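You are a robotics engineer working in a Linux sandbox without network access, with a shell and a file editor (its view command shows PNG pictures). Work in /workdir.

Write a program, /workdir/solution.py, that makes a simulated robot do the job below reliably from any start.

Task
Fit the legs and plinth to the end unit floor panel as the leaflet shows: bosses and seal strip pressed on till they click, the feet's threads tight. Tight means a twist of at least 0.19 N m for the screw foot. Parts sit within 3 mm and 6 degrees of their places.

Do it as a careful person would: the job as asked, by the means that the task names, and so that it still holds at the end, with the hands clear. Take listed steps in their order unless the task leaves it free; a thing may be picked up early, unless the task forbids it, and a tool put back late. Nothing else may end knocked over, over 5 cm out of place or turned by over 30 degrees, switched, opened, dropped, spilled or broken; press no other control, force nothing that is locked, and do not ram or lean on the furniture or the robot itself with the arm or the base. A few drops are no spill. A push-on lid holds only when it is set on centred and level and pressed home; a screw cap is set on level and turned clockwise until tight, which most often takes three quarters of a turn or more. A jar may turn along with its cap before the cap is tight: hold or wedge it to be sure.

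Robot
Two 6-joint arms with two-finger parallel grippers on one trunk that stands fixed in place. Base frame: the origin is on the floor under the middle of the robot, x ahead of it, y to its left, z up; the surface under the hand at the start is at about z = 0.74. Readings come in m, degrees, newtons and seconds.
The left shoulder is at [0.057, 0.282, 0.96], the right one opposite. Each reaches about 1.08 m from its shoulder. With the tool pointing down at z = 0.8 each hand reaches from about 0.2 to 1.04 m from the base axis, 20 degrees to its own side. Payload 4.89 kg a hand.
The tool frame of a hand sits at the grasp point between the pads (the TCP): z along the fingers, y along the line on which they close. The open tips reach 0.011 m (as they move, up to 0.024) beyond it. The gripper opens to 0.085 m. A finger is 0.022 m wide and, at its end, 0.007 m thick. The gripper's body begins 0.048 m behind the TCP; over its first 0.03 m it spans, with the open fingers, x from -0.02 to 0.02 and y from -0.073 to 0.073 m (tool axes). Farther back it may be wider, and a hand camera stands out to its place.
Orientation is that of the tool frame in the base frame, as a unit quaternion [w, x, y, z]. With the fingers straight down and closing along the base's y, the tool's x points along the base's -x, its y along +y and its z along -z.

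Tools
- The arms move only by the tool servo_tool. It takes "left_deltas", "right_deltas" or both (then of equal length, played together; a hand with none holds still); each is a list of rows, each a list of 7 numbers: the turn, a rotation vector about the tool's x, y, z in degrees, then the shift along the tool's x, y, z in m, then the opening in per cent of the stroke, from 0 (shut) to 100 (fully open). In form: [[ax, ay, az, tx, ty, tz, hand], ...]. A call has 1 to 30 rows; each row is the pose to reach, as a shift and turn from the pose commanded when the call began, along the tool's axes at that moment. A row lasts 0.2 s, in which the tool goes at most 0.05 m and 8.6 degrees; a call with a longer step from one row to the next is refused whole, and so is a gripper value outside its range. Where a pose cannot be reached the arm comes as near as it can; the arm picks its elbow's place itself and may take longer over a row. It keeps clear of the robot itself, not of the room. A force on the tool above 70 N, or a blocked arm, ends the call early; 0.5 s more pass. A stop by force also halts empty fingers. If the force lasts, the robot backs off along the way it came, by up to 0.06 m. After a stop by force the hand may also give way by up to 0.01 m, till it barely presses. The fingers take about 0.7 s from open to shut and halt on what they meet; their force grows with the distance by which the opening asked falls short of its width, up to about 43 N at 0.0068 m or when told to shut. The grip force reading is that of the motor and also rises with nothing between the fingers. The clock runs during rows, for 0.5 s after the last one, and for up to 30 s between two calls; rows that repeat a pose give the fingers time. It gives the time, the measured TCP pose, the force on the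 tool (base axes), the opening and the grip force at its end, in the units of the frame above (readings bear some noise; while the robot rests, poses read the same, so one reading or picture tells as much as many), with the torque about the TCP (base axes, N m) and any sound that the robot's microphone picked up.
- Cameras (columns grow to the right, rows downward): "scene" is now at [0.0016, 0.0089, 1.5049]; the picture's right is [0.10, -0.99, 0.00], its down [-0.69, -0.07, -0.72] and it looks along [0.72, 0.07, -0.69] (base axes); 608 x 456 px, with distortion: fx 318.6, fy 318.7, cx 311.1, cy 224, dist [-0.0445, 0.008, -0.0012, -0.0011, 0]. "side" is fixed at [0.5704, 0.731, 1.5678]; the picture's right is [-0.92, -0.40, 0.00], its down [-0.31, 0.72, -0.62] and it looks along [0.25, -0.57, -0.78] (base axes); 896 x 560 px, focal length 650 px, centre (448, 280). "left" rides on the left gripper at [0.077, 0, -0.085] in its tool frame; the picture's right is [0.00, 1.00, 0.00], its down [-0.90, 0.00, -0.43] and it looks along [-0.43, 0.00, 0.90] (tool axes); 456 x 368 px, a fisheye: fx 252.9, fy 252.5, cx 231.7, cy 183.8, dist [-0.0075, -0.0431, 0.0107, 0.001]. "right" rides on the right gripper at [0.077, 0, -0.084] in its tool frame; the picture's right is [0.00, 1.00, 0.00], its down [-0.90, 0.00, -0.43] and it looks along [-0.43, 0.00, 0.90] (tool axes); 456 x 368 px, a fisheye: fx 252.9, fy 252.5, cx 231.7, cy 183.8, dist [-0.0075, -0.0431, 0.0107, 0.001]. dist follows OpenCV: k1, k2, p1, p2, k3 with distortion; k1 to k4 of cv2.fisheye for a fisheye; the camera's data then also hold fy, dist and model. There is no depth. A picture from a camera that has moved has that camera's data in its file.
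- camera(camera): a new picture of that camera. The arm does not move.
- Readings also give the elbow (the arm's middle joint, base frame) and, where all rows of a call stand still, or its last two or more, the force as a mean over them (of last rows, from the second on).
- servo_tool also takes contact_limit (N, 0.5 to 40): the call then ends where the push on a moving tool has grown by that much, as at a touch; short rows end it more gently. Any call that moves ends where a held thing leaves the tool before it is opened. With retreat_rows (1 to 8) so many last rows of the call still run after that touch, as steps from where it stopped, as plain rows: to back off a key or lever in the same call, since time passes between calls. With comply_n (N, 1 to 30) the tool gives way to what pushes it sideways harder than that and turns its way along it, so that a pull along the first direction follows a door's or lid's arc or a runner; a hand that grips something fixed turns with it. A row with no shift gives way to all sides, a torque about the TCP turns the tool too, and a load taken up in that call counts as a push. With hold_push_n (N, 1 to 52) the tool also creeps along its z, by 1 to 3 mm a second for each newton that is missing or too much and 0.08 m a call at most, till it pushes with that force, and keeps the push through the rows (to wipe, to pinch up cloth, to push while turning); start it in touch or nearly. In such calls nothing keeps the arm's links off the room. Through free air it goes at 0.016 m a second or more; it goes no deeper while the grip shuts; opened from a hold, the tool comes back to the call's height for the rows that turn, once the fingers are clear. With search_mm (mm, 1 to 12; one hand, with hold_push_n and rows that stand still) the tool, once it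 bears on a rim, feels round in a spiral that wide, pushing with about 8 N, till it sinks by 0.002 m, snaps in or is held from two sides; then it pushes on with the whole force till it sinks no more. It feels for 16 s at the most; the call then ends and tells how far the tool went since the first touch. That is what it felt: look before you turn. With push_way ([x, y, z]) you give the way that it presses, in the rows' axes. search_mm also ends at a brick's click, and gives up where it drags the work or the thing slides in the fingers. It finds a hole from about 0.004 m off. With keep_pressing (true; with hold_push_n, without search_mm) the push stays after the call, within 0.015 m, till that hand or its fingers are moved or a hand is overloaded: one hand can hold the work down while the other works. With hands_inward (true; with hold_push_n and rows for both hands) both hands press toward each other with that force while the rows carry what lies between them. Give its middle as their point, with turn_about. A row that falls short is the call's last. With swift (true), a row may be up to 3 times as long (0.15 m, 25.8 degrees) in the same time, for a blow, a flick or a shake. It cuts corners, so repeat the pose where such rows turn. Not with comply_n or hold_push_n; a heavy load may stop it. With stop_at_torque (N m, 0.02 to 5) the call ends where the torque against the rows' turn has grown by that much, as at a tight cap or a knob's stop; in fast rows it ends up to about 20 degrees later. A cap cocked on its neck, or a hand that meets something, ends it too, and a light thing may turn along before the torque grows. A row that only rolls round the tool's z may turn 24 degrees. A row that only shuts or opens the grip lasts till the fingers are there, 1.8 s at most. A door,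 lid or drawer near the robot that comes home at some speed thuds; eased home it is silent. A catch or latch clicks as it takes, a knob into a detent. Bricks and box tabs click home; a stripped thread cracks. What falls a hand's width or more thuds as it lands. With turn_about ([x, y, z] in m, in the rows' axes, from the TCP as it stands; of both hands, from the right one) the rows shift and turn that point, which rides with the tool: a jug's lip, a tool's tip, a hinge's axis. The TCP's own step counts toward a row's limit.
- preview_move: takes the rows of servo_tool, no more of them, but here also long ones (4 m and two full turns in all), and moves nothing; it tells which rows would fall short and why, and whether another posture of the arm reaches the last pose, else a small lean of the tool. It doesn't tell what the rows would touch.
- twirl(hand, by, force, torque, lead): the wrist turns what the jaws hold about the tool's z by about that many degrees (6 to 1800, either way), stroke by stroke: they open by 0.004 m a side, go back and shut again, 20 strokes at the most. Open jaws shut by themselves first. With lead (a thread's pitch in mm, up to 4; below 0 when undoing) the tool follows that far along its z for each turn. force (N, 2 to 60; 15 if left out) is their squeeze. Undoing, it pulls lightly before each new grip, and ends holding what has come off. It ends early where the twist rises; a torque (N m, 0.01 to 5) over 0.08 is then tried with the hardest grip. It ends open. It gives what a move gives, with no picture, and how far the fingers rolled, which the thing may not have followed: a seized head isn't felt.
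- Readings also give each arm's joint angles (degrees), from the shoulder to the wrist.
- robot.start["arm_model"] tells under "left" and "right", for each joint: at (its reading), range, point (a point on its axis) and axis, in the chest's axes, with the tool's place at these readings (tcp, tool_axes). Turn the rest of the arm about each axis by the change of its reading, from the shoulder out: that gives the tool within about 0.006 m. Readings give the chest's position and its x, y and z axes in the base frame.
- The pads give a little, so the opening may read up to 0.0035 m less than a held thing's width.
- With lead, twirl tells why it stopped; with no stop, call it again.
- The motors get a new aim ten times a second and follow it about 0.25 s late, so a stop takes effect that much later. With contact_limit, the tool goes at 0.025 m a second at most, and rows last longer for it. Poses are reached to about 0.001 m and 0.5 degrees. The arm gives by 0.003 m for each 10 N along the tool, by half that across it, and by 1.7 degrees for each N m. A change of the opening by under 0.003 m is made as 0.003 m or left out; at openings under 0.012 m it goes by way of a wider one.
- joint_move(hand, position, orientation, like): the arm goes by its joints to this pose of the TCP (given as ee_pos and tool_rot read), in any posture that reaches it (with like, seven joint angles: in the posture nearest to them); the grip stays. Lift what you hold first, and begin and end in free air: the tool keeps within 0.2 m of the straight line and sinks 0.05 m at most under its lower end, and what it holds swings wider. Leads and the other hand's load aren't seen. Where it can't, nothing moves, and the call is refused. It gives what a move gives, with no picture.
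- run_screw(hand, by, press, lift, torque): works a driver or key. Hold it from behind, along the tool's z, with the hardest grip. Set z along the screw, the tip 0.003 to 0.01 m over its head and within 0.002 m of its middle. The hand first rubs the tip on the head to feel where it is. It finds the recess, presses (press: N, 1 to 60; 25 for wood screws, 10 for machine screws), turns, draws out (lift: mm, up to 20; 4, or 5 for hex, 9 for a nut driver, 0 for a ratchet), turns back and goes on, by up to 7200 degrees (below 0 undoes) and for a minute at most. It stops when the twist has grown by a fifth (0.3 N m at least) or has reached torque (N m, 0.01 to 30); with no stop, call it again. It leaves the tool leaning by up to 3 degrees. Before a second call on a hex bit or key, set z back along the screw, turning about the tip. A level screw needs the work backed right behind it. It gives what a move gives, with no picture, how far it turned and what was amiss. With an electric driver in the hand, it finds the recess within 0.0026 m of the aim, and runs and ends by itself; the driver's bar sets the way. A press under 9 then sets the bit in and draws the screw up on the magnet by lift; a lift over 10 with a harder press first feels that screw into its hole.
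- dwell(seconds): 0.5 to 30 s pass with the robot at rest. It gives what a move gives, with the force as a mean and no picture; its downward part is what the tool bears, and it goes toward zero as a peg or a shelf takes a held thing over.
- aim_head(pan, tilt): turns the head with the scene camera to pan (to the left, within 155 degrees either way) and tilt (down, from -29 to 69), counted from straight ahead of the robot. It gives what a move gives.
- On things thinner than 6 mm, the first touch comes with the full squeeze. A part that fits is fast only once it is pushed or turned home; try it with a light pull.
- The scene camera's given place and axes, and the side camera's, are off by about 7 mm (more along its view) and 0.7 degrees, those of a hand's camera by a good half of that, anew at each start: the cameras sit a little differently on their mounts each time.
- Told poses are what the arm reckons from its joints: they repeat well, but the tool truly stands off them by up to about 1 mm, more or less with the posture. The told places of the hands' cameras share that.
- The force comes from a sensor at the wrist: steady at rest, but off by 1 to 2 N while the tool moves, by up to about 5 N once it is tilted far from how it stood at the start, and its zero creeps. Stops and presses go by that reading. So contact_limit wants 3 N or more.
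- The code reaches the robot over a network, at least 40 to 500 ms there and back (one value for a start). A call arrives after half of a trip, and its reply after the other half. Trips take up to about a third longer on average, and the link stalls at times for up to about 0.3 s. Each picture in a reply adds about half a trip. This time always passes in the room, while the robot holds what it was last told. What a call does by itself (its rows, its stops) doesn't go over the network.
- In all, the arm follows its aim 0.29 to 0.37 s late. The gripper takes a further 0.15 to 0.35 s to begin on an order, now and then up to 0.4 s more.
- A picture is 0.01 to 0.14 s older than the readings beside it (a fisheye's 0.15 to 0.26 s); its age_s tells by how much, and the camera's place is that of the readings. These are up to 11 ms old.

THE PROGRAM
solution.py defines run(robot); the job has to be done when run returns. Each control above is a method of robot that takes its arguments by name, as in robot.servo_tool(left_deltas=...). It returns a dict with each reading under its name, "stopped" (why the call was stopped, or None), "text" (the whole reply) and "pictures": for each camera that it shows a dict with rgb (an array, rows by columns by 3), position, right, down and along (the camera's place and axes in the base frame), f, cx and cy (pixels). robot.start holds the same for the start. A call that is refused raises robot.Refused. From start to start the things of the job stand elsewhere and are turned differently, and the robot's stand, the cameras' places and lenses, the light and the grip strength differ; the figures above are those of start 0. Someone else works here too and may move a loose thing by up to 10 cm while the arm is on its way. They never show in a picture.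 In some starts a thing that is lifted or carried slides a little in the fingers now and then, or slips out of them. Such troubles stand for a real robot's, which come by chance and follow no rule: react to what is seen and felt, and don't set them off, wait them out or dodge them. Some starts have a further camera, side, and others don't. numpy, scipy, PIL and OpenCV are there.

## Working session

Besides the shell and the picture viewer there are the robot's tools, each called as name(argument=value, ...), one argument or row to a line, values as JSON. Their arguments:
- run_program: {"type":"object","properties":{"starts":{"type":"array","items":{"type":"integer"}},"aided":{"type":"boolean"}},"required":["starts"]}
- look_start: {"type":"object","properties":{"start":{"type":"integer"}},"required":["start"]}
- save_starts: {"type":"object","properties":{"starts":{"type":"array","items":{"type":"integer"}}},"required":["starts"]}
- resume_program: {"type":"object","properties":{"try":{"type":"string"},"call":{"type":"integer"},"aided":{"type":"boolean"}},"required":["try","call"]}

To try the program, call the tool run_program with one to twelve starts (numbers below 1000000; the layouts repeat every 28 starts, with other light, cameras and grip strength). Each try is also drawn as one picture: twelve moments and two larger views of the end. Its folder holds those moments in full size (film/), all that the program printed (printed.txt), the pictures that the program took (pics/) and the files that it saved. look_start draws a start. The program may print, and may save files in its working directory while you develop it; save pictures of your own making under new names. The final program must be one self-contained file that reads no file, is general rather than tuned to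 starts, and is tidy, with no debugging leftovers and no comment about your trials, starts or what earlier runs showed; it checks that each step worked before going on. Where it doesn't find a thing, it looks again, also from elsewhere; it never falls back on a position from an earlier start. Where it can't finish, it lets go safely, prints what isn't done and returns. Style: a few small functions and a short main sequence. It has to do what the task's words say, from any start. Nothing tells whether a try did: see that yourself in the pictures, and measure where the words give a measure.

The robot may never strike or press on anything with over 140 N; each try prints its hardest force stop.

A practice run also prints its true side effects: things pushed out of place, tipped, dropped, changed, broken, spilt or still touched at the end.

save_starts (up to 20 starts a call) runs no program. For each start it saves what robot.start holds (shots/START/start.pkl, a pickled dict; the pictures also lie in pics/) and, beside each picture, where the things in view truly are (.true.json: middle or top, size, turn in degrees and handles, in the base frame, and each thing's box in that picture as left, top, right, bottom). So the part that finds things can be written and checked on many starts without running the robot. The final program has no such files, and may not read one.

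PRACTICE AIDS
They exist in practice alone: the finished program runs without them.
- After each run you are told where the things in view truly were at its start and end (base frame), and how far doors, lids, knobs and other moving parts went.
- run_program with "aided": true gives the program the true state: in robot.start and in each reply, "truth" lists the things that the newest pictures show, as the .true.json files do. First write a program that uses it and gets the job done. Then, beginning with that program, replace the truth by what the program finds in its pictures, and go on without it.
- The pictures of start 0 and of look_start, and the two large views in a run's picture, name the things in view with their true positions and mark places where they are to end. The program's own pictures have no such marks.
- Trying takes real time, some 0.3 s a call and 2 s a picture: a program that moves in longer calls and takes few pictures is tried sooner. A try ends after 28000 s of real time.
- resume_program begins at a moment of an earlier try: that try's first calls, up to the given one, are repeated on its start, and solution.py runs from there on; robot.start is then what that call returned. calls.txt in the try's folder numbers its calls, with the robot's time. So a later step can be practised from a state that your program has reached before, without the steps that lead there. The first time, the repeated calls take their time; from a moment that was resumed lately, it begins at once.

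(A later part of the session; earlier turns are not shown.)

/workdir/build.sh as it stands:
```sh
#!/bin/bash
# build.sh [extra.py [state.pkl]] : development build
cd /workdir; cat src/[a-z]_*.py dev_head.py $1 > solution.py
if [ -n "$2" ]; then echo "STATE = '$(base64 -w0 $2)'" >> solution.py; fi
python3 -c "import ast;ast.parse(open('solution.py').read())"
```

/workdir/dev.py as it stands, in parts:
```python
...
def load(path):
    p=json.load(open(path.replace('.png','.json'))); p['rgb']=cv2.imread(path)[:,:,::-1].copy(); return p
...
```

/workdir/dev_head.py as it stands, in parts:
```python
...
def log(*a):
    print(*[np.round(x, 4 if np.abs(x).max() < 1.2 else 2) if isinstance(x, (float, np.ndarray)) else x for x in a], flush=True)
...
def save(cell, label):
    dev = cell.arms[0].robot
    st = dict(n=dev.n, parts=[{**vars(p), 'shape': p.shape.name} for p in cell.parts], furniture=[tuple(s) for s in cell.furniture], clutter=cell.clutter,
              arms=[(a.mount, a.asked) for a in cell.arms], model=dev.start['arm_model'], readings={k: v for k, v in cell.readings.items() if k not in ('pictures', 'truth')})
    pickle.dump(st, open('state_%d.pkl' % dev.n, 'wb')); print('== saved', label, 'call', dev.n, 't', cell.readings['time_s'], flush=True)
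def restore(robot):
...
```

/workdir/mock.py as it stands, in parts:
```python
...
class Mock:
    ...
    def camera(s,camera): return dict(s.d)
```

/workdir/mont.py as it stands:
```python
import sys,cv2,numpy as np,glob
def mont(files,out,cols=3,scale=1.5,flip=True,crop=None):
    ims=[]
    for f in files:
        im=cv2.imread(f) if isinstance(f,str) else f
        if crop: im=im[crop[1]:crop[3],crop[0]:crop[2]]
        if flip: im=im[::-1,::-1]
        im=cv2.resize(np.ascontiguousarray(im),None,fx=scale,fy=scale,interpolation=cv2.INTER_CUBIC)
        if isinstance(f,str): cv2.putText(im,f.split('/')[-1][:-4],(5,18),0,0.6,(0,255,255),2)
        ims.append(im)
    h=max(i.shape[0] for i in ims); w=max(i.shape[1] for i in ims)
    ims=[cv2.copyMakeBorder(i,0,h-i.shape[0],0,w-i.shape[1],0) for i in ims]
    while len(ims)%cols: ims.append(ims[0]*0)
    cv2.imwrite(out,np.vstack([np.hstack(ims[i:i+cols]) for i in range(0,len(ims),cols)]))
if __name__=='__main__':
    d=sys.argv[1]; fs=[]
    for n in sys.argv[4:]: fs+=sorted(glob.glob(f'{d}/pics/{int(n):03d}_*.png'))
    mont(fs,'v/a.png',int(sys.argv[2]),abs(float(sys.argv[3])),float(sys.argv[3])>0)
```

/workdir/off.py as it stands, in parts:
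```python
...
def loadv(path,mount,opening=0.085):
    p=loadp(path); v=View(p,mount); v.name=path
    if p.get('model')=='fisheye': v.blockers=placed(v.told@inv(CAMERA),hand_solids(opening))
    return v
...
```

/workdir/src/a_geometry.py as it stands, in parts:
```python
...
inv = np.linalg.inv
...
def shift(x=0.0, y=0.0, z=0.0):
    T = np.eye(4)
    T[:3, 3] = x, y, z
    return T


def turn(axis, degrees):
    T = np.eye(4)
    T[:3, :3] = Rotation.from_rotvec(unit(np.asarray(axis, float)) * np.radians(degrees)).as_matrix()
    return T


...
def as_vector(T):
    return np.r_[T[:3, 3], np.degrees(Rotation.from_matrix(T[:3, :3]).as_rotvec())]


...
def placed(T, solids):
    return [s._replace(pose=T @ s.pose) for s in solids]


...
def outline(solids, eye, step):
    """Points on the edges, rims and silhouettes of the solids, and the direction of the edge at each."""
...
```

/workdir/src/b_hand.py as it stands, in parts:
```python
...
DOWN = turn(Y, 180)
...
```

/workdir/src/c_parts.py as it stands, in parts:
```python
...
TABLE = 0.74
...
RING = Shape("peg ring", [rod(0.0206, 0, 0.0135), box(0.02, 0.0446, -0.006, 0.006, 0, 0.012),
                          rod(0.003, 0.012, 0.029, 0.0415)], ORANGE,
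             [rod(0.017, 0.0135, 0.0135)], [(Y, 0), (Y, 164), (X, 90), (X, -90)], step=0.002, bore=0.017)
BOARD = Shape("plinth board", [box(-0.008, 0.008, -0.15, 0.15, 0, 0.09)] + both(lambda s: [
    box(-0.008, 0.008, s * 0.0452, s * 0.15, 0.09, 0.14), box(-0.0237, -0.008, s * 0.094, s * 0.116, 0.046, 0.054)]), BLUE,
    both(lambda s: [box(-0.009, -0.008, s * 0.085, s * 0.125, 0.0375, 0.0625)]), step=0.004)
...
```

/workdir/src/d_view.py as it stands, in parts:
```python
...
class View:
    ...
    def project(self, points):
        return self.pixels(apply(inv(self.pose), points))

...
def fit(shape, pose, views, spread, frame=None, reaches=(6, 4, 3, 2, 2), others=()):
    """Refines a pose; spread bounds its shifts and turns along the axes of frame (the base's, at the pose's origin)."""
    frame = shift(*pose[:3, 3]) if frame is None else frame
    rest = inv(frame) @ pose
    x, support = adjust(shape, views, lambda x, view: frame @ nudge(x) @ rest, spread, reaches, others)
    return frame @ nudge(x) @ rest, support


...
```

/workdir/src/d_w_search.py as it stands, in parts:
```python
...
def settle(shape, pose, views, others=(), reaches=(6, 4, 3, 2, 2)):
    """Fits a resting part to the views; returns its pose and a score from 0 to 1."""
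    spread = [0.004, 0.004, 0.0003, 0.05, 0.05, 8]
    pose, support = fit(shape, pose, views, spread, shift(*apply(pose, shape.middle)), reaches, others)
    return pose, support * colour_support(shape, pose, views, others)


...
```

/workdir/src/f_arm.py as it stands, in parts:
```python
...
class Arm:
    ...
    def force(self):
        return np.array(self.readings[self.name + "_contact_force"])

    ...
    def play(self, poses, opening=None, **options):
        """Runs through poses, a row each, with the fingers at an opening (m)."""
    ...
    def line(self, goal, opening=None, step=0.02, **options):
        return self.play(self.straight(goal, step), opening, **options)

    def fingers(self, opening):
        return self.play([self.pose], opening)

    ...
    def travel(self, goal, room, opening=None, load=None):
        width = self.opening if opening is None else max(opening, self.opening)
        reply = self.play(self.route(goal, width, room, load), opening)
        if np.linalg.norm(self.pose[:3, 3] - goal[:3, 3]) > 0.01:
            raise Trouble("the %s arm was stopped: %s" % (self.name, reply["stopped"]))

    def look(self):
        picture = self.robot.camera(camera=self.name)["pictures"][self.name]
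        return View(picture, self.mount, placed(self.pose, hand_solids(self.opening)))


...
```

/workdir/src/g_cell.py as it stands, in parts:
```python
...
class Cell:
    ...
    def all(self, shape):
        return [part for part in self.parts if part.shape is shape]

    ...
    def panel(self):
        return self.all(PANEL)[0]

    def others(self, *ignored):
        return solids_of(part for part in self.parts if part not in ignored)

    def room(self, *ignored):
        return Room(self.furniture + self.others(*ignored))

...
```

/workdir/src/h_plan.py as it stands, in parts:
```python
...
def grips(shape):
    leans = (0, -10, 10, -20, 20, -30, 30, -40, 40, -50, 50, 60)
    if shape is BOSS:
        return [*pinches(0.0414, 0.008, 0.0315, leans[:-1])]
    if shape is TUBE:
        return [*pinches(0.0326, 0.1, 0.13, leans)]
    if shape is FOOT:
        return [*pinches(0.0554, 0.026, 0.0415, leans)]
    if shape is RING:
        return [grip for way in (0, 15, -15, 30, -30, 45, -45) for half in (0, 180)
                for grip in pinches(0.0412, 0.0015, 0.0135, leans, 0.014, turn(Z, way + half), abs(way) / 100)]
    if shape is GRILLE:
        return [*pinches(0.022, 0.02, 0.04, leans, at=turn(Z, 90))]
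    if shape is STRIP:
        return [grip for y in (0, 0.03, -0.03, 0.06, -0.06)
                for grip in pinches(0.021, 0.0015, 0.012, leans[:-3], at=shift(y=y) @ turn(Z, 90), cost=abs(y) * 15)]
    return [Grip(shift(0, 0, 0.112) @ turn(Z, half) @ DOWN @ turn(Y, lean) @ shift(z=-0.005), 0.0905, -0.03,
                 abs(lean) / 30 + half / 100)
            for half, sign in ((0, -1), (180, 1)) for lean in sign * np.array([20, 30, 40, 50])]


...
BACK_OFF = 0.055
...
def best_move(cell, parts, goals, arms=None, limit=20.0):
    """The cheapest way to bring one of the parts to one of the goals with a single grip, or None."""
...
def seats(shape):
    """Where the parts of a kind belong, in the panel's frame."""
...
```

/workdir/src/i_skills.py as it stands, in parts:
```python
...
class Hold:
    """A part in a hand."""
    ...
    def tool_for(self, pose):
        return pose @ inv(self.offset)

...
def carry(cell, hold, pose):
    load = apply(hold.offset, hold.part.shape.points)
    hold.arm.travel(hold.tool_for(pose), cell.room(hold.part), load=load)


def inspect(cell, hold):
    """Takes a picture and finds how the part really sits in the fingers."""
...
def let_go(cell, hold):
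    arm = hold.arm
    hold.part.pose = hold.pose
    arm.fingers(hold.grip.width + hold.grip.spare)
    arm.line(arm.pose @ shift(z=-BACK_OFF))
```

View /workdir/v/a.png

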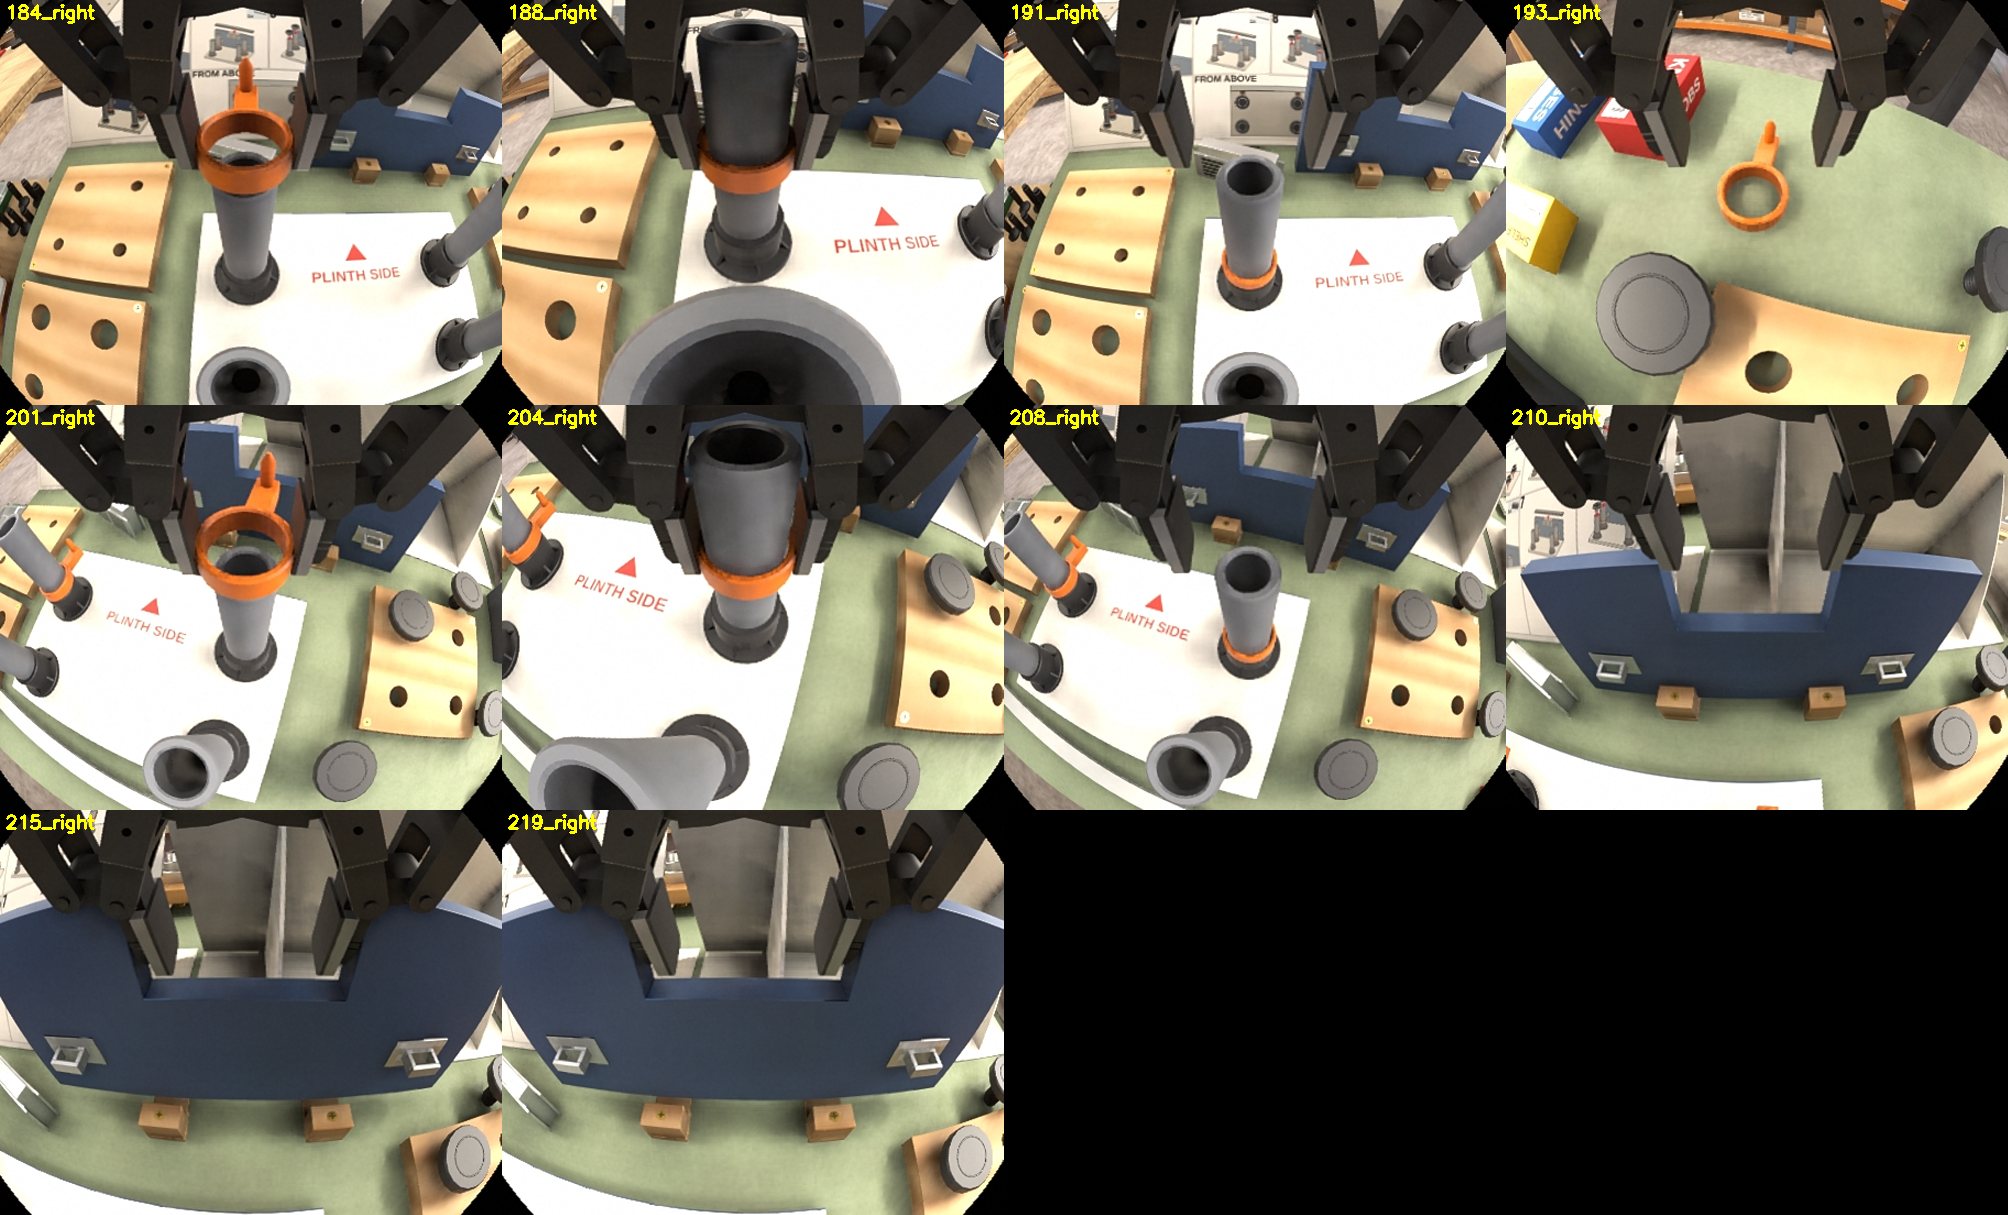

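```bash
cd /workdir && tail -12 runs/008_start2/calls.txt; python3 - <<'E'
import cv2
from mont import mont
a=cv2.imread('runs/008_start2/pics/215_right.png')[::-1,::-1][:170,60:400]
b=cv2.imread('runs/008_start2/pics/210_right.png')[::-1,::-1][:170,60:400]
g=lambda i:(255*(i/255.)**0.55).astype('uint8')
c=cv2.imread('runs/008_start2/pics/216_side.png')
mont([g(a),g(b)],'v/a.png',1,3.5,False); cv2.imwrite('v/b.png',c)
E
```

```text
171 384.0 s servo_tool
172 384.4 s camera
173 386.8 s servo_tool
174 387.2 s camera
175 388.6 s servo_tool
176 391.2 s servo_tool
177 397.6 s servo_tool
178 399.5 s servo_tool
179 399.8 s camera
180 400.4 s camera
181 403.4 s dwell
182 403.8 s camera
```

View /workdir/v/a.png

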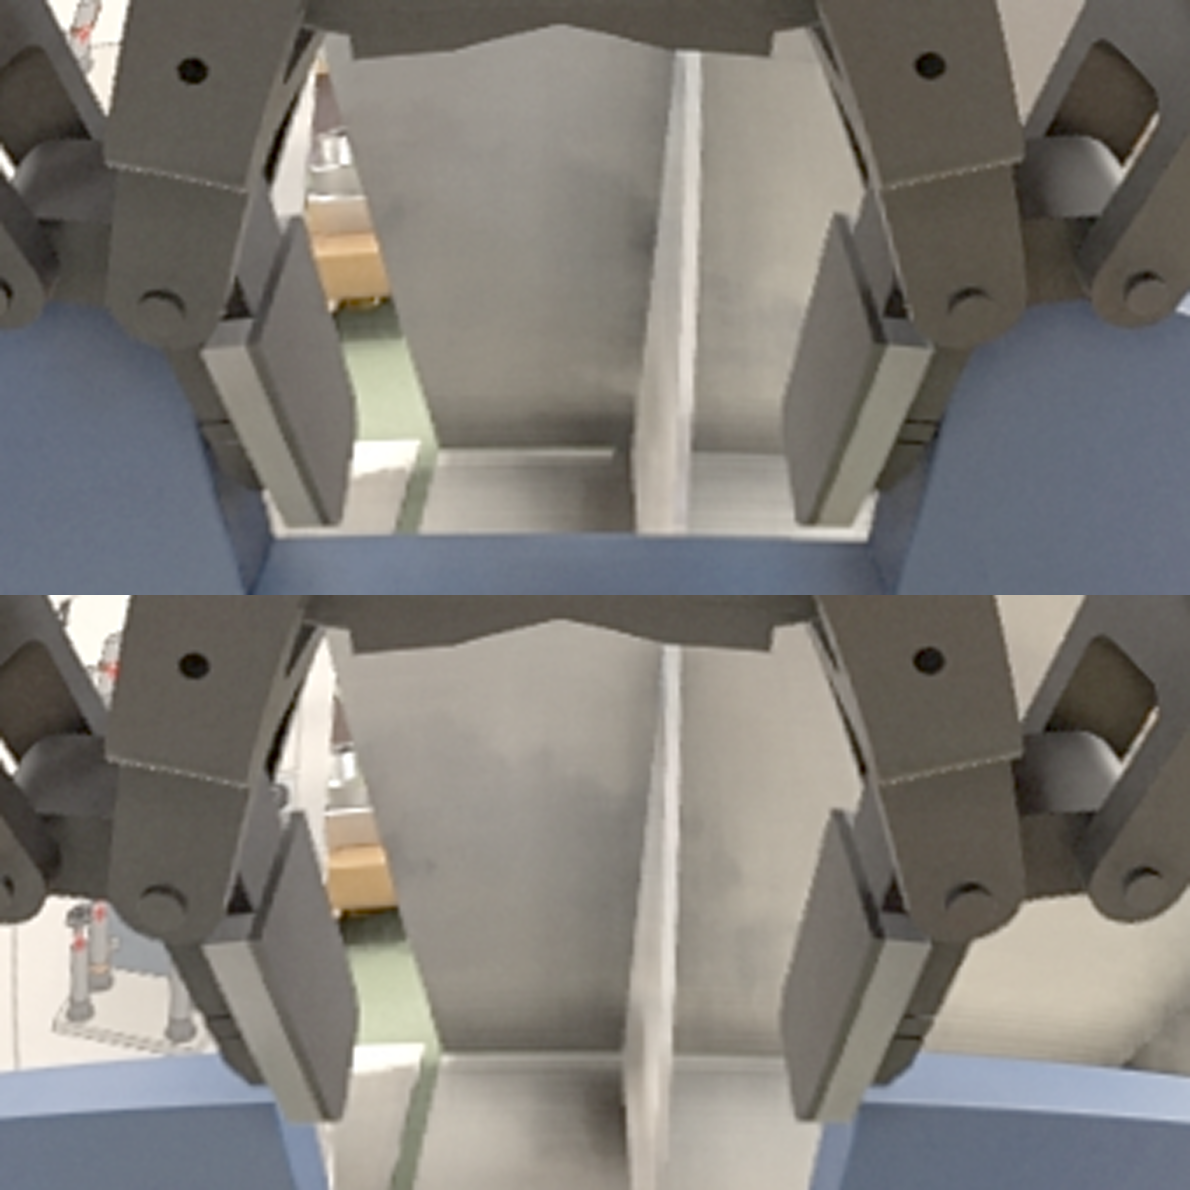

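```bash
cd /workdir && export OMP_NUM_THREADS=1 && python3 - <<'E'
p='src/h_plan.py'; s=open(p).read()
s=s.replace("shift(0, 0, 0.112) @ turn(Z, half) @ DOWN @ turn(Y, lean) @ shift(z=-0.005), 0.0905, -0.03,","shift(0, 0, 0.128) @ turn(Z, half) @ DOWN @ turn(Y, lean) @ shift(z=-0.003), 0.063, -0.014,")
open(p,'w').write(s)
E
cat >> dev_head.py <<'E'
def mm(T): return as_vector(T)*[1e3,1e3,1e3,1,1,1]
E
cat > ex7.py <<'E'
def run(robot):
    cell,resumed=restore(robot)
    R=cell.readings
    def st(t): log(t,'t',R['time_s'],'p',arm.pose[:3,3],'w',R[arm.name+'_gripper_width'],'gf',R[arm.name+'_gripper_force'],'F',arm.force,'T',np.array(R[arm.name+'_torque']))
    board=cell.all(BOARD)[0]
    goal=cell.panel.pose@seats(BOARD)[0]
    move=best_move(cell,[board],[goal]); arm=move.arm; grip=move.grip
    tool=move.start@grip.pose
    arm.travel(tool @ shift(z=-BACK_OFF), cell.room(), grip.width + grip.spare)
    pose, score = settle(BOARD, board.pose, [arm.look()], cell.others(board)); board.pose=pose
    tool=pose@grip.pose; log(tool[:3,3])
    arm.line(tool,contact_limit=6); st('in')
    arm.fingers(0.058); st('58')
    arm.fingers(0.066); st('66')
    arm.fingers(0.075); st('75')
    arm.fingers(0.085); st('85')
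    hold=Hold(arm,board,grip,pose)
    arm.line(shift(z=0.035)@arm.pose,step=0.01); st('up')
    inspect(cell,hold)
    carry(cell,hold,shift(z=0.036)@goal); st('over')
    v=inspect(cell,hold); arm.robot.camera(camera='side')
    for r in cell.all(RING):
        p,s=fit(RING,r.pose,[v],[.001,.001,.001,.5,.5,8],others=cell.others(r)); log('  ring',s,mm(inv(r.pose)@p))
    arm.line(hold.tool_for(shift(0,-.003,0.028)@goal)); st('above')
    arm.line(hold.tool_for(shift(0,-.003,-0.004)@goal),contact_limit=8); st('down'); log(mm(inv(goal)@hold.pose))
    inspect(cell,hold)
    arm.line(shift(0,0.003,0)@arm.pose); st('side'); inspect(cell,hold); log(mm(inv(goal)@hold.pose))
    let_go(cell,hold); board.fitted=True
    v=arm.look(); p,s=fit(BOARD,goal,[v],[.003,.003,.003,2,2,2],others=cell.others(board)); log('  after',s,mm(inv(goal)@p)); board.pose=p
    save(cell,'board')
E
./build.sh ex7.py runs/008_start2/state_172.pkl
```

```text
(no output)
```

resume_program(
  try="008_start2",
  call=172,
)

```text
start 2: the program ran to its end; ended at 413 s after 20 calls; force stops 0; side effects: none; picture: runs/009_start2/film.png
truly, at the start (base frame, m): end unit floor panel middle [0.8, -0.05, 0.749], turned -90.0 degrees; leg tube middle [0.756, 0.322, 0.805], turned 170.0 degrees; leg tube middle [0.887, 0.33, 0.805], turned -22.0 degrees; leg tube middle [0.631, 0.221, 0.805], turned 46.0 degrees; leg tube middle [0.745, 0.13, 0.805], turned -175.0 degrees; plinth peg ring middle [0.655, -0.253, 0.755], turned 61.0 degrees; plinth peg ring middle [0.719, -0.435, 0.755], turned 92.0 degrees; notched plinth board middle [0.975, -0.15, 0.816], turned -90.0 degrees; plinth vent grille middle [0.969, 0.069, 0.765], turned -110.0 degrees; leg boss middle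 [0.854, 0.267, 0.768], turned -90.0 degrees; screw foot middle [0.965, -0.407, 0.761], turned 86.0 degrees; leg boss middle [0.854, 0.183, 0.768], turned -90.0 degrees; screw foot middle [0.814, -0.454, 0.761], turned -128.0 degrees; leg boss middle [0.936, 0.267, 0.768], turned -90.0 degrees; screw foot middle [0.906, -0.313, 0.761], turned -90.0 degrees; leg boss middle [0.936, 0.183, 0.768], turned -90.0 degrees
truly, at the end (base frame, m): end unit floor panel middle [0.8, -0.05, 0.749], turned -90.0 degrees; leg tube middle [0.834, 0.055, 0.828], turned 80.0 degrees; leg tube middle [0.739, 0.054, 0.828], turned -127.0 degrees; leg tube middle [0.833, -0.155, 0.828], turned 16.0 degrees; leg tube middle [0.738, -0.155, 0.828], turned 171.0 degrees; plinth peg ring middle [0.847, 0.054, 0.806], turned -98.0 degrees; plinth peg ring middle [0.846, -0.157, 0.806], turned -95.0 degrees; notched plinth board middle [0.975, -0.152, 0.816], turned -90.0 degrees; plinth vent grille middle [0.969, 0.069, 0.765], turned -110.0 degrees; leg boss middle [0.739, 0.055, 0.769], turned -150.0 degrees; screw foot middle [0.965, -0.407, 0.761], turned 86.0 degrees; leg boss middle [0.834, 0.055, 0.769], turned -105.0 degrees; screw foot middle [0.814, -0.454, 0.761], turned -128.0 degrees; leg boss middle [0.738, -0.155, 0.769], turned -120.0 degrees; screw foot middle [0.906, -0.313, 0.761], turned -90.0 degrees; leg boss middle [0.833, -0.155, 0.769], turned -120.0 degrees
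    #174 pic right
[ 0.9839 -0.1492  0.8762]
    #175 391s servo_tool {'contact_limit': 6}  
in t 390.6 p [ 0.9843 -0.1496  0.876 ] w 0.0504 gf 0.1 F [ 0.7  0.5 -0.9] T [-0.04  0.06  0.02]
58 t 392.2 p [ 0.9843 -0.1497  0.8756] w 0.0583 gf 0.0 F [ 0.5  0.3 -0.6] T [-0.02  0.07  0.02]
66 t 393.5 p [ 0.9843 -0.1497  0.8756] w 0.0624 gf 0.1 F [ 0.3  0.7 -0.8] T [-0.13  0.02 -0.03]
75 t 395.8 p [ 0.9849 -0.1495  0.8746] w 0.0715 gf 0.0 F [ 0.4  0.5 -4.4] T [-0.05  0.02  0.02]
85 t 397.3 p [ 0.9841 -0.1493  0.8767] w 0.0864 gf 0.0 F [0.5 0.2 0.9] T [ 0.05  0.05 -0.01]
up t 399.3 p [ 0.9846 -0.1492  0.9108] w 0.0852 gf 0.0 F [ 0.4 -0.1 -1.4] T [ 0.05 -0.02 -0.01]
    #181 pic right
  held 0.3075 [ 0.5317 -0.2463 -0.5615  0.5351 -0.0444  0.0794]
over t 402.3 p [ 0.8908 -0.05    0.9243] w 0.0852 gf 0.1 F [ 1.   0.1 -1.4] T [0.04 0.1  0.  ]
    #183 pic right
  held 0.4472 [ 1.61 -0.15 -3.99  1.06 -1.17  0.57]
    #184 pic side
  ring 0.5588 [ 0.63  1.15  0.64 -0.07  0.   -9.65]
  ring 0.6974 [ 2.15 -0.38  0.23  0.04  0.05 -5.88]
above t 404.6 p [ 0.8942 -0.0519  0.9144] w 0.0852 gf 0.1 F [ 0.8  0.4 -0.3] T [-0.04  0.1   0.02]
    #186 407s servo_tool {'contact_limit': 8}  
down t 406.9 p [ 0.8942 -0.052   0.8807] w 0.0852 gf 0.0 F [ 0.7  0.1 -0.6] T [0.   0.07 0.04]
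[ 0.19 -2.32 -4.85  0.17 -0.04 -0.11]
    #187 pic right
  held 0.3656 [-0.56 -0.23 -1.61  1.01  1.16  0.4 ]
side t 408.6 p [ 0.8943 -0.0498  0.8811] w 0.0852 gf 0.1 F [ 0.8  0.1 -0.9] T [0.02 0.07 0.02]
    #189 pic right
  held 0.3566 [-1.38  0.01 -0.84 -0.66  1.78  0.59]
[-4.97 -0.48 -1.23  0.11  2.81 -1.06]
    #192 pic right
  after 0.3236 [-1.49 -1.57  1.15 -0.8   0.23 -0.59]
== saved board call 192 t 412.6
```

```bash
cd /workdir && ls runs/009_start2/pics | grep png | tr '\n' ' '; python3 - <<'E'
from mont import mont
import glob
fs=[f for f in sorted(glob.glob('/workdir/runs/009_start2/pics/*_right.png'))][-6:-2]
mont(fs,'v/a.png',4,1.1)
E
```

```text
209_right.png 211_right.png 219_right.png 221_right.png 222_side.png 225_right.png 227_right.png 230_right.png 
```

View /workdir/v/a.png

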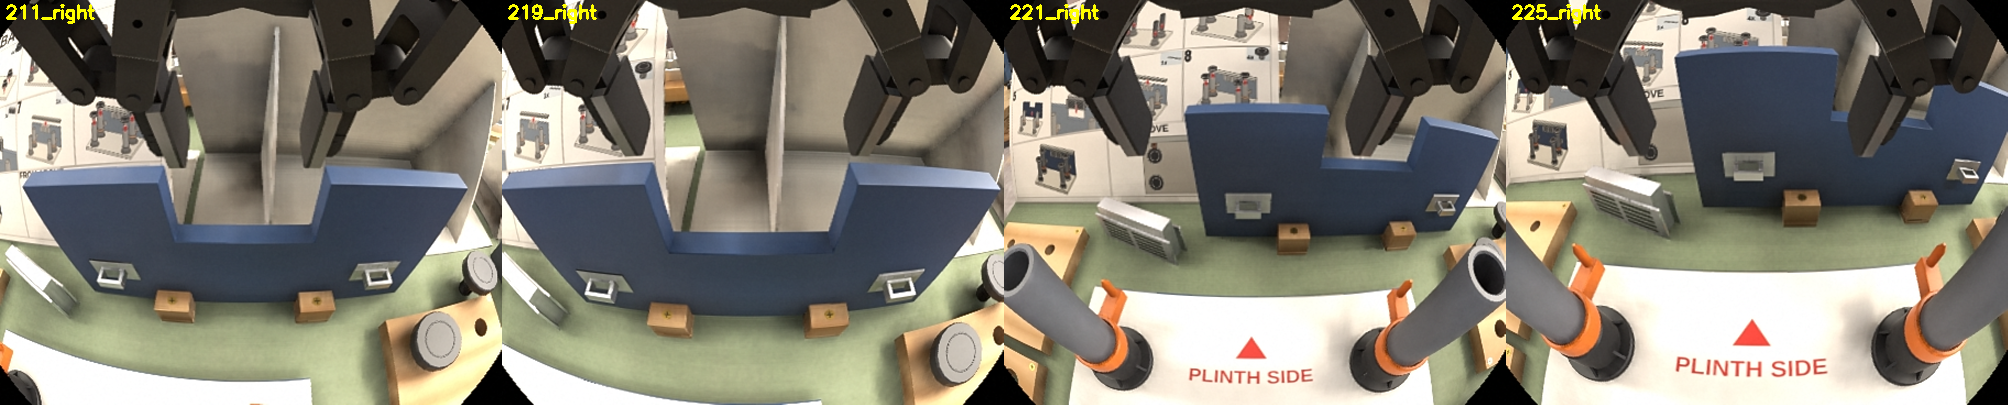

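```bash
cd /workdir && export OMP_NUM_THREADS=1 && cat > ex7.py <<'E'
def run(robot):
    cell,resumed=restore(robot)
    R=cell.readings; arm=cell.arms[1]
    def st(t): log(t,'t',R['time_s'],'p',arm.pose[:3,3],'w',R[arm.name+'_gripper_width'],'gf',R[arm.name+'_gripper_force'],'F',arm.force,'T',np.array(R[arm.name+'_torque']))
    board=cell.all(BOARD)[0]
    for lean,D,w in ((25,0.018,0.035),(25,0.024,0.025),(25,0.031,0.015),(40,0.022,0.025)):
        G=shift(0,0,0.14)@DOWN@turn(Y,-lean)@shift(z=D)
        arm.travel(board.pose@G@shift(z=-0.065), cell.room(), w)
        board.pose, score = settle(BOARD, board.pose, [arm.look()], cell.others(board))
        tool=board.pose@G; log('==',lean,D,score,tool[:3,3])
        arm.line(tool,contact_limit=6); st('in')
        arm.fingers(0.085); st('85')
        hold=Hold(arm,board,None,board.pose); p0=arm.pose
        arm.line(shift(z=0.03)@arm.pose,step=0.01); st('up')
        if arm.force[2]<-3.5:
            inspect(cell,hold); up=arm.pose
            arm.play([shift(0,0.02*k,0.0)@up for k in (1,0,-1,0,1,0,-1,0)]+[up]*15); st('shaken'); inspect(cell,hold)
            arm.line(hold.tool_for(shift(.984,-.1495,.742)),contact_limit=7); st('down'); board.pose=hold.pose; board.pose[2,3]=.746
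        arm.fingers(w); arm.line(arm.pose@shift(z=-0.065))
    T=shift(0.945,-0.23,0.885)@DOWN@turn(Y,-35)
    arm.travel(T,cell.room(),0)
    arm.line(shift(x=0.05)@T,contact_limit=4); st('pushed'); arm.line(shift(x=0.002)@arm.pose); st('pushed')
    v=arm.look(); p,s=fit(BOARD,board.pose@turn(Y,3),[v],[.003,.003,.001,.5,5,1],reaches=(12,8,6,4,3,2,2)); log(s,mm(inv(board.pose)@p))
    arm.line(T)
E
./build.sh ex7.py runs/008_start2/state_172.pkl
```

```text
(no output)
```

resume_program(
  try="008_start2",
  call=172,
)

```text
start 2: the program ran to its end; ended at 478 s after 41 calls; force stops 0; side effects: none; picture: runs/010_start2/film.png
truly, at the start (base frame, m): end unit floor panel middle [0.8, -0.05, 0.749], turned -90.0 degrees; leg tube middle [0.756, 0.322, 0.805], turned 170.0 degrees; leg tube middle [0.887, 0.33, 0.805], turned -22.0 degrees; leg tube middle [0.631, 0.221, 0.805], turned 46.0 degrees; leg tube middle [0.745, 0.13, 0.805], turned -175.0 degrees; plinth peg ring middle [0.655, -0.253, 0.755], turned 61.0 degrees; plinth peg ring middle [0.719, -0.435, 0.755], turned 92.0 degrees; notched plinth board middle [0.975, -0.15, 0.816], turned -90.0 degrees; plinth vent grille middle [0.969, 0.069, 0.765], turned -110.0 degrees; leg boss middle [0.854, 0.267, 0.768], turned -90.0 degrees; screw foot middle [0.965, -0.407, 0.761], turned 86.0 degrees; leg boss middle [0.854, 0.183, 0.768], turned -90.0 degrees; screw foot middle [0.814, -0.454, 0.761], turned -128.0 degrees; leg boss middle [0.936, 0.267, 0.768], turned -90.0 degrees; screw foot middle [0.906, -0.313, 0.761], turned -90.0 degrees; leg boss middle [0.936, 0.183, 0.768], turned -90.0 degrees
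truly, at the end (base frame, m): end unit floor panel middle [0.798, -0.05, 0.749], turned -91.0 degrees; leg tube middle [0.834, 0.054, 0.828], turned 80.0 degrees; leg tube middle [0.738, 0.055, 0.828], turned -127.0 degrees; leg tube middle [0.83, -0.156, 0.828], turned 2.0 degrees; leg tube middle [0.736, -0.155, 0.828], turned 170.0 degrees; plinth peg ring middle [0.846, 0.053, 0.806], turned -98.0 degrees; plinth peg ring middle [0.836, -0.166, 0.806], turned -154.0 degrees; notched plinth board middle [0.875, -0.158, 0.776], turned -80.0 degrees; plinth vent grille middle [0.969, 0.069, 0.765], turned -110.0 degrees; leg boss middle [0.738, 0.055, 0.769], turned -151.0 degrees; screw foot middle [0.965, -0.407, 0.761], turned 86.0 degrees; leg boss middle [0.833, 0.054, 0.769], turned -105.0 degrees; screw foot middle [0.814, -0.454, 0.761], turned -128.0 degrees; leg boss middle [0.736, -0.155, 0.769], turned -121.0 degrees; screw foot middle [0.905, -0.313, 0.762], turned -97.0 degrees; leg boss middle [0.831, -0.156, 0.769], turned -120.0 degrees
 -0.01]
up t 398.8 p [ 0.9933 -0.1488  0.8979] w 0.0612 gf 0.2 F [ 0.5  0.1 -6. ] T [ 0.02 -0.05 -0.01]
    #178 pic right
  held 0.6596 [ 0.5494  0.1337 -0.6794  0.091  -0.3083  0.0947]
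shaken t 404.9 p [ 0.9934 -0.1486  0.8982] w 0.0612 gf 0.1 F [ 0.5 -0.4 -5.4] T [ 0.07 -0.03  0.02]
    #180 pic right
  held 0.6688 [ 0.2652  0.1017 -0.0114  0.0499 -0.0564 -0.0049]
    #181 408s servo_tool {'contact_limit': 7}  
down t 407.7 p [ 0.9925 -0.1497  0.8713] w 0.0612 gf 0.0 F [1.6 0.2 1.2] T [-0.02 -0.03  0.  ]
    #185 pic right
== 25 0.024 0.5654 [ 0.994  -0.1496  0.8639]
    #186 418s servo_tool {'contact_limit': 6} stopped in row 5 (right hand): TOUCH 
in t 418.1 p [ 0.9939 -0.1501  0.8651] w 0.0247 gf 0.0 F [-0.2  0.4 -0.5] T [ 0.01 -0.04  0.  ]
85 t 424.1 p [ 0.9933 -0.15    0.865 ] w 0.0252 gf 0.0 F [-0.1  0.3 -1.5] T [-0.01 -0.04 -0.01]
up t 426.5 p [ 0.9939 -0.1499  0.8936] w 0.0252 gf 0.1 F [ 0.4  0.3 -5.9] T [-0.03 -0.06  0.  ]
    #189 pic right
  held 0.679 [ 0.2508  0.0642  0.1871  0.0186 -0.3038 -0.026 ]
shaken t 436.1 p [ 0.9935 -0.1499  0.8936] w 0.0257 gf 0.0 F [ 0.1  0.  -5.7] T [ 0.03 -0.1   0.  ]
    #191 pic right
  held 0.6968 [-0.2995  0.0544  0.4629 -0.0441  0.0941  0.0042]
    #192 438s servo_tool {'contact_limit': 7} stopped in row 2 (right hand): TOUCH 
down t 438.5 p [ 0.9944 -0.15    0.8874] w 0.0257 gf 0.1 F [ 1.3  1.  -1.6] T [-0.1   0.06 -0.01]
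    #196 pic right
== 25 0.031 0.016 [ 0.9986 -0.1488  0.8578]
    #197 448s servo_tool {'contact_limit': 6}  
in t 448.2 p [ 0.9989 -0.1489  0.8577] w 0.0156 gf 0.0 F [ 0.   0.  -1.3] T [ 0.03 -0.02  0.03]
85 t 450.4 p [ 0.9988 -0.1484  0.8578] w 0.0852 gf 0.1 F [ 0.6  0.1 -1.6] T [0.   0.01 0.01]
up t 452.1 p [ 0.9987 -0.1483  0.8871] w 0.0852 gf 0.1 F [ 0.8  0.3 -1.6] T [-0.02  0.03 -0.01]
    #203 pic right
== 40 0.022 0.0243 [ 1.0006 -0.1484  0.8691]
    #204 462s servo_tool {'contact_limit': 6}  
in t 462.1 p [ 1.0004 -0.1483  0.8693] w 0.0257 gf 0.1 F [ 1.1  0.3 -2.5] T [ 0.02 -0.06  0.  ]
85 t 464.1 p [ 1.0005 -0.1484  0.8692] w 0.0852 gf 0.1 F [ 0.9  0.5 -2.4] T [-0.02 -0.07 -0.02]
up t 465.8 p [ 1.0004 -0.1482  0.8989] w 0.0852 gf 0.1 F [ 0.8  0.2 -2.8] T [ 0.   -0.14 -0.01]
    #210 474s servo_tool {'contact_limit': 4}  
pushed t 474.3 p [ 0.9945 -0.2303  0.8851] w 0.0 gf 33.7 F [ 0.7  0.3 -1.9] T [-0.03 -0.02  0.01]
pushed t 475.4 p [ 0.9971 -0.2303  0.8855] w 0.0 gf 33.7 F [ 0.2  0.3 -2. ] T [-0.03 -0.1  -0.02]
    #212 pic right
0.2121 [ 3.76  3.15  0.17  0.25  1.85 -2.12]
```

```bash
cd /workdir && grep -v " pic " runs/010_start2/printed.txt | head -24
```

```text
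== 25 0.018 0.5764 [ 0.9926 -0.1491  0.8692]
    #175 391s servo_tool {'contact_limit': 6}  
in t 391.1 p [ 0.9923 -0.1492  0.8697] w 0.0353 gf 0.0 F [ 0.5  0.1 -1.2] T [0.03 0.02 0.01]
85 t 397.0 p [ 0.9925 -0.1489  0.8713] w 0.0612 gf 0.1 F [-0.1 -1.1  1.7] T [-0.01  0.07 -0.01]
up t 398.8 p [ 0.9933 -0.1488  0.8979] w 0.0612 gf 0.2 F [ 0.5  0.1 -6. ] T [ 0.02 -0.05 -0.01]
  held 0.6596 [ 0.5494  0.1337 -0.6794  0.091  -0.3083  0.0947]
shaken t 404.9 p [ 0.9934 -0.1486  0.8982] w 0.0612 gf 0.1 F [ 0.5 -0.4 -5.4] T [ 0.07 -0.03  0.02]
  held 0.6688 [ 0.2652  0.1017 -0.0114  0.0499 -0.0564 -0.0049]
    #181 408s servo_tool {'contact_limit': 7}  
down t 407.7 p [ 0.9925 -0.1497  0.8713] w 0.0612 gf 0.0 F [1.6 0.2 1.2] T [-0.02 -0.03  0.  ]
== 25 0.024 0.5654 [ 0.994  -0.1496  0.8639]
    #186 418s servo_tool {'contact_limit': 6} stopped in row 5 (right hand): TOUCH 
in t 418.1 p [ 0.9939 -0.1501  0.8651] w 0.0247 gf 0.0 F [-0.2  0.4 -0.5] T [ 0.01 -0.04  0.  ]
85 t 424.1 p [ 0.9933 -0.15    0.865 ] w 0.0252 gf 0.0 F [-0.1  0.3 -1.5] T [-0.01 -0.04 -0.01]
up t 426.5 p [ 0.9939 -0.1499  0.8936] w 0.0252 gf 0.1 F [ 0.4  0.3 -5.9] T [-0.03 -0.06  0.  ]
  held 0.679 [ 0.2508  0.0642  0.1871  0.0186 -0.3038 -0.026 ]
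shaken t 436.1 p [ 0.9935 -0.1499  0.8936] w 0.0257 gf 0.0 F [ 0.1  0.  -5.7] T [ 0.03 -0.1   0.  ]
  held 0.6968 [-0.2995  0.0544  0.4629 -0.0441  0.0941  0.0042]
    #192 438s servo_tool {'contact_limit': 7} stopped in row 2 (right hand): TOUCH 
down t 438.5 p [ 0.9944 -0.15    0.8874] w 0.0257 gf 0.1 F [ 1.3  1.  -1.6] T [-0.1   0.06 -0.01]
== 25 0.031 0.016 [ 0.9986 -0.1488  0.8578]
    #197 448s servo_tool {'contact_limit': 6}  
in t 448.2 p [ 0.9989 -0.1489  0.8577] w 0.0156 gf 0.0 F [ 0.   0.  -1.3] T [ 0.03 -0.02  0.03]
85 t 450.4 p [ 0.9988 -0.1484  0.8578] w 0.0852 gf 0.1 F [ 0.6  0.1 -1.6] T [0.   0.01 0.01]
```

```bash
cd /workdir && export OMP_NUM_THREADS=1 && cat > t_f.py <<'E'
from off import *
import pickle
d='runs/007_start2'; st=pickle.load(open(d+'/state_27.pkl','rb'))
V=[loadv(f,m[0]) for h,m in zip(('left','right'),st['arms']) for f in sorted(glob.glob(d+f'/pics/*_{h}.png'))[1:7]]
S=[loadv(d+'/pics/000_side.png',np.eye(4)),loadv(d+'/pics/000_scene.png',np.eye(4))]
at=shift(.983,-.15,TABLE)
def draw(v,sol,sc):
    im=cv2.resize(np.ascontiguousarray(v.lens['rgb'][:,:,::-1]),None,fx=sc,fy=sc,interpolation=cv2.INTER_CUBIC)
    p,_=outline(placed(at,sol),v.pose[:3,3],0.004)
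    for u in (v.project(p)+.5)*sc-.5: cv2.circle(im,(int(u[0]),int(u[1])),1,(0,0,255),-1)
    return im
sol=eval(sys.argv[1])
ims=[draw(v,sol,1.4)[::-1,::-1] for v in (V[0],V[3],V[6],V[8],V[9])]+[draw(S[0],sol,1)[:515,130:768]]
mont(ims,'v/a.png',3,1,False)
E
python3 t_f.py "[box(0.04, 0.2, -0.3, 0.05, 0, 0.27)]+placed(shift(0.053) @ turn(Y, 30), [box(0, 0.0001, 0.05, 0.49, 0, 0.31)])"
```

```text
(no output)
```

View /workdir/v/a.png

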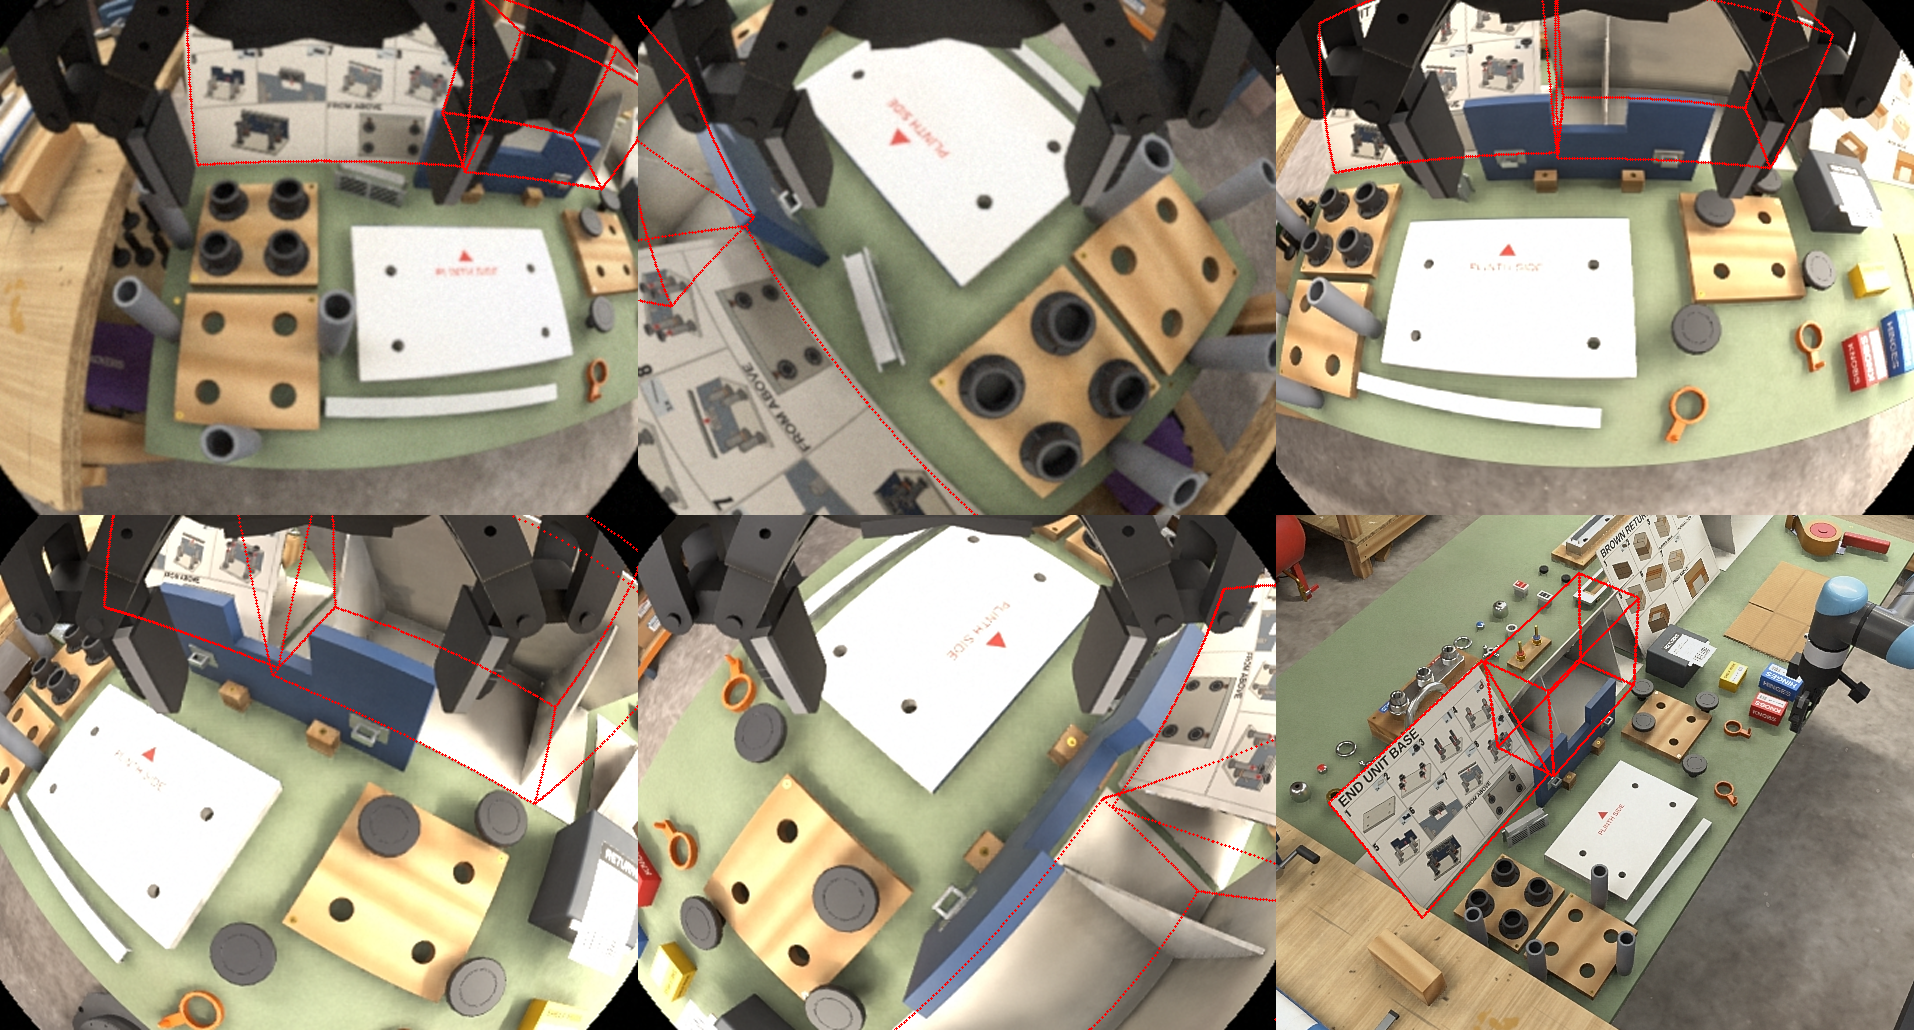

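```bash
cd /workdir && export OMP_NUM_THREADS=1 && cat > t_tri.py <<'E'
from off import *
import pickle
from scipy.optimize import least_squares
d='runs/007_start2'; st=pickle.load(open(d+'/state_27.pkl','rb'))
V=[loadv(f,m[0]) for h,m in zip(('left','right'),st['arms']) for f in sorted(glob.glob(d+f'/pics/*_{h}.png'))[1:7]]
S=loadv(d+'/pics/000_side.png',np.eye(4)); C=loadv(d+'/pics/000_scene.png',np.eye(4))
def hp(i,x,y): 
    x-=638*(i%3); y-=515*(i//3); return [V[0],V[3],V[6],V[8],V[9]][i],np.array([455-x/1.4,367-y/1.4])
def tri(obs): 
    r=least_squares(lambda p:np.concatenate([v.project([p])[0]-u for v,u in obs]),[1.1,-.2,.9]); print(r.x.round(3),r.fun.round(1))
sp=lambda x,y:(S,np.array([x-1276+130,y-515.]))
tri([hp(4,1265,953),sp(1541,682)])
tri([hp(3,616,626),sp(1598,622)])
E
python3 t_tri.py; python3 t_f.py "placed(shift(0.042) @ turn(Y, 22), [box(0, 0.0001, -0.39, 0.04, 0, 0.29)])"
```

```text
[ 1.097 -0.171  0.942] [ 0.3  0.3 -0.2 -0.8]
[ 1.112 -0.429  0.931] [ 3.8 -1.3  1.6 -5.3]
```

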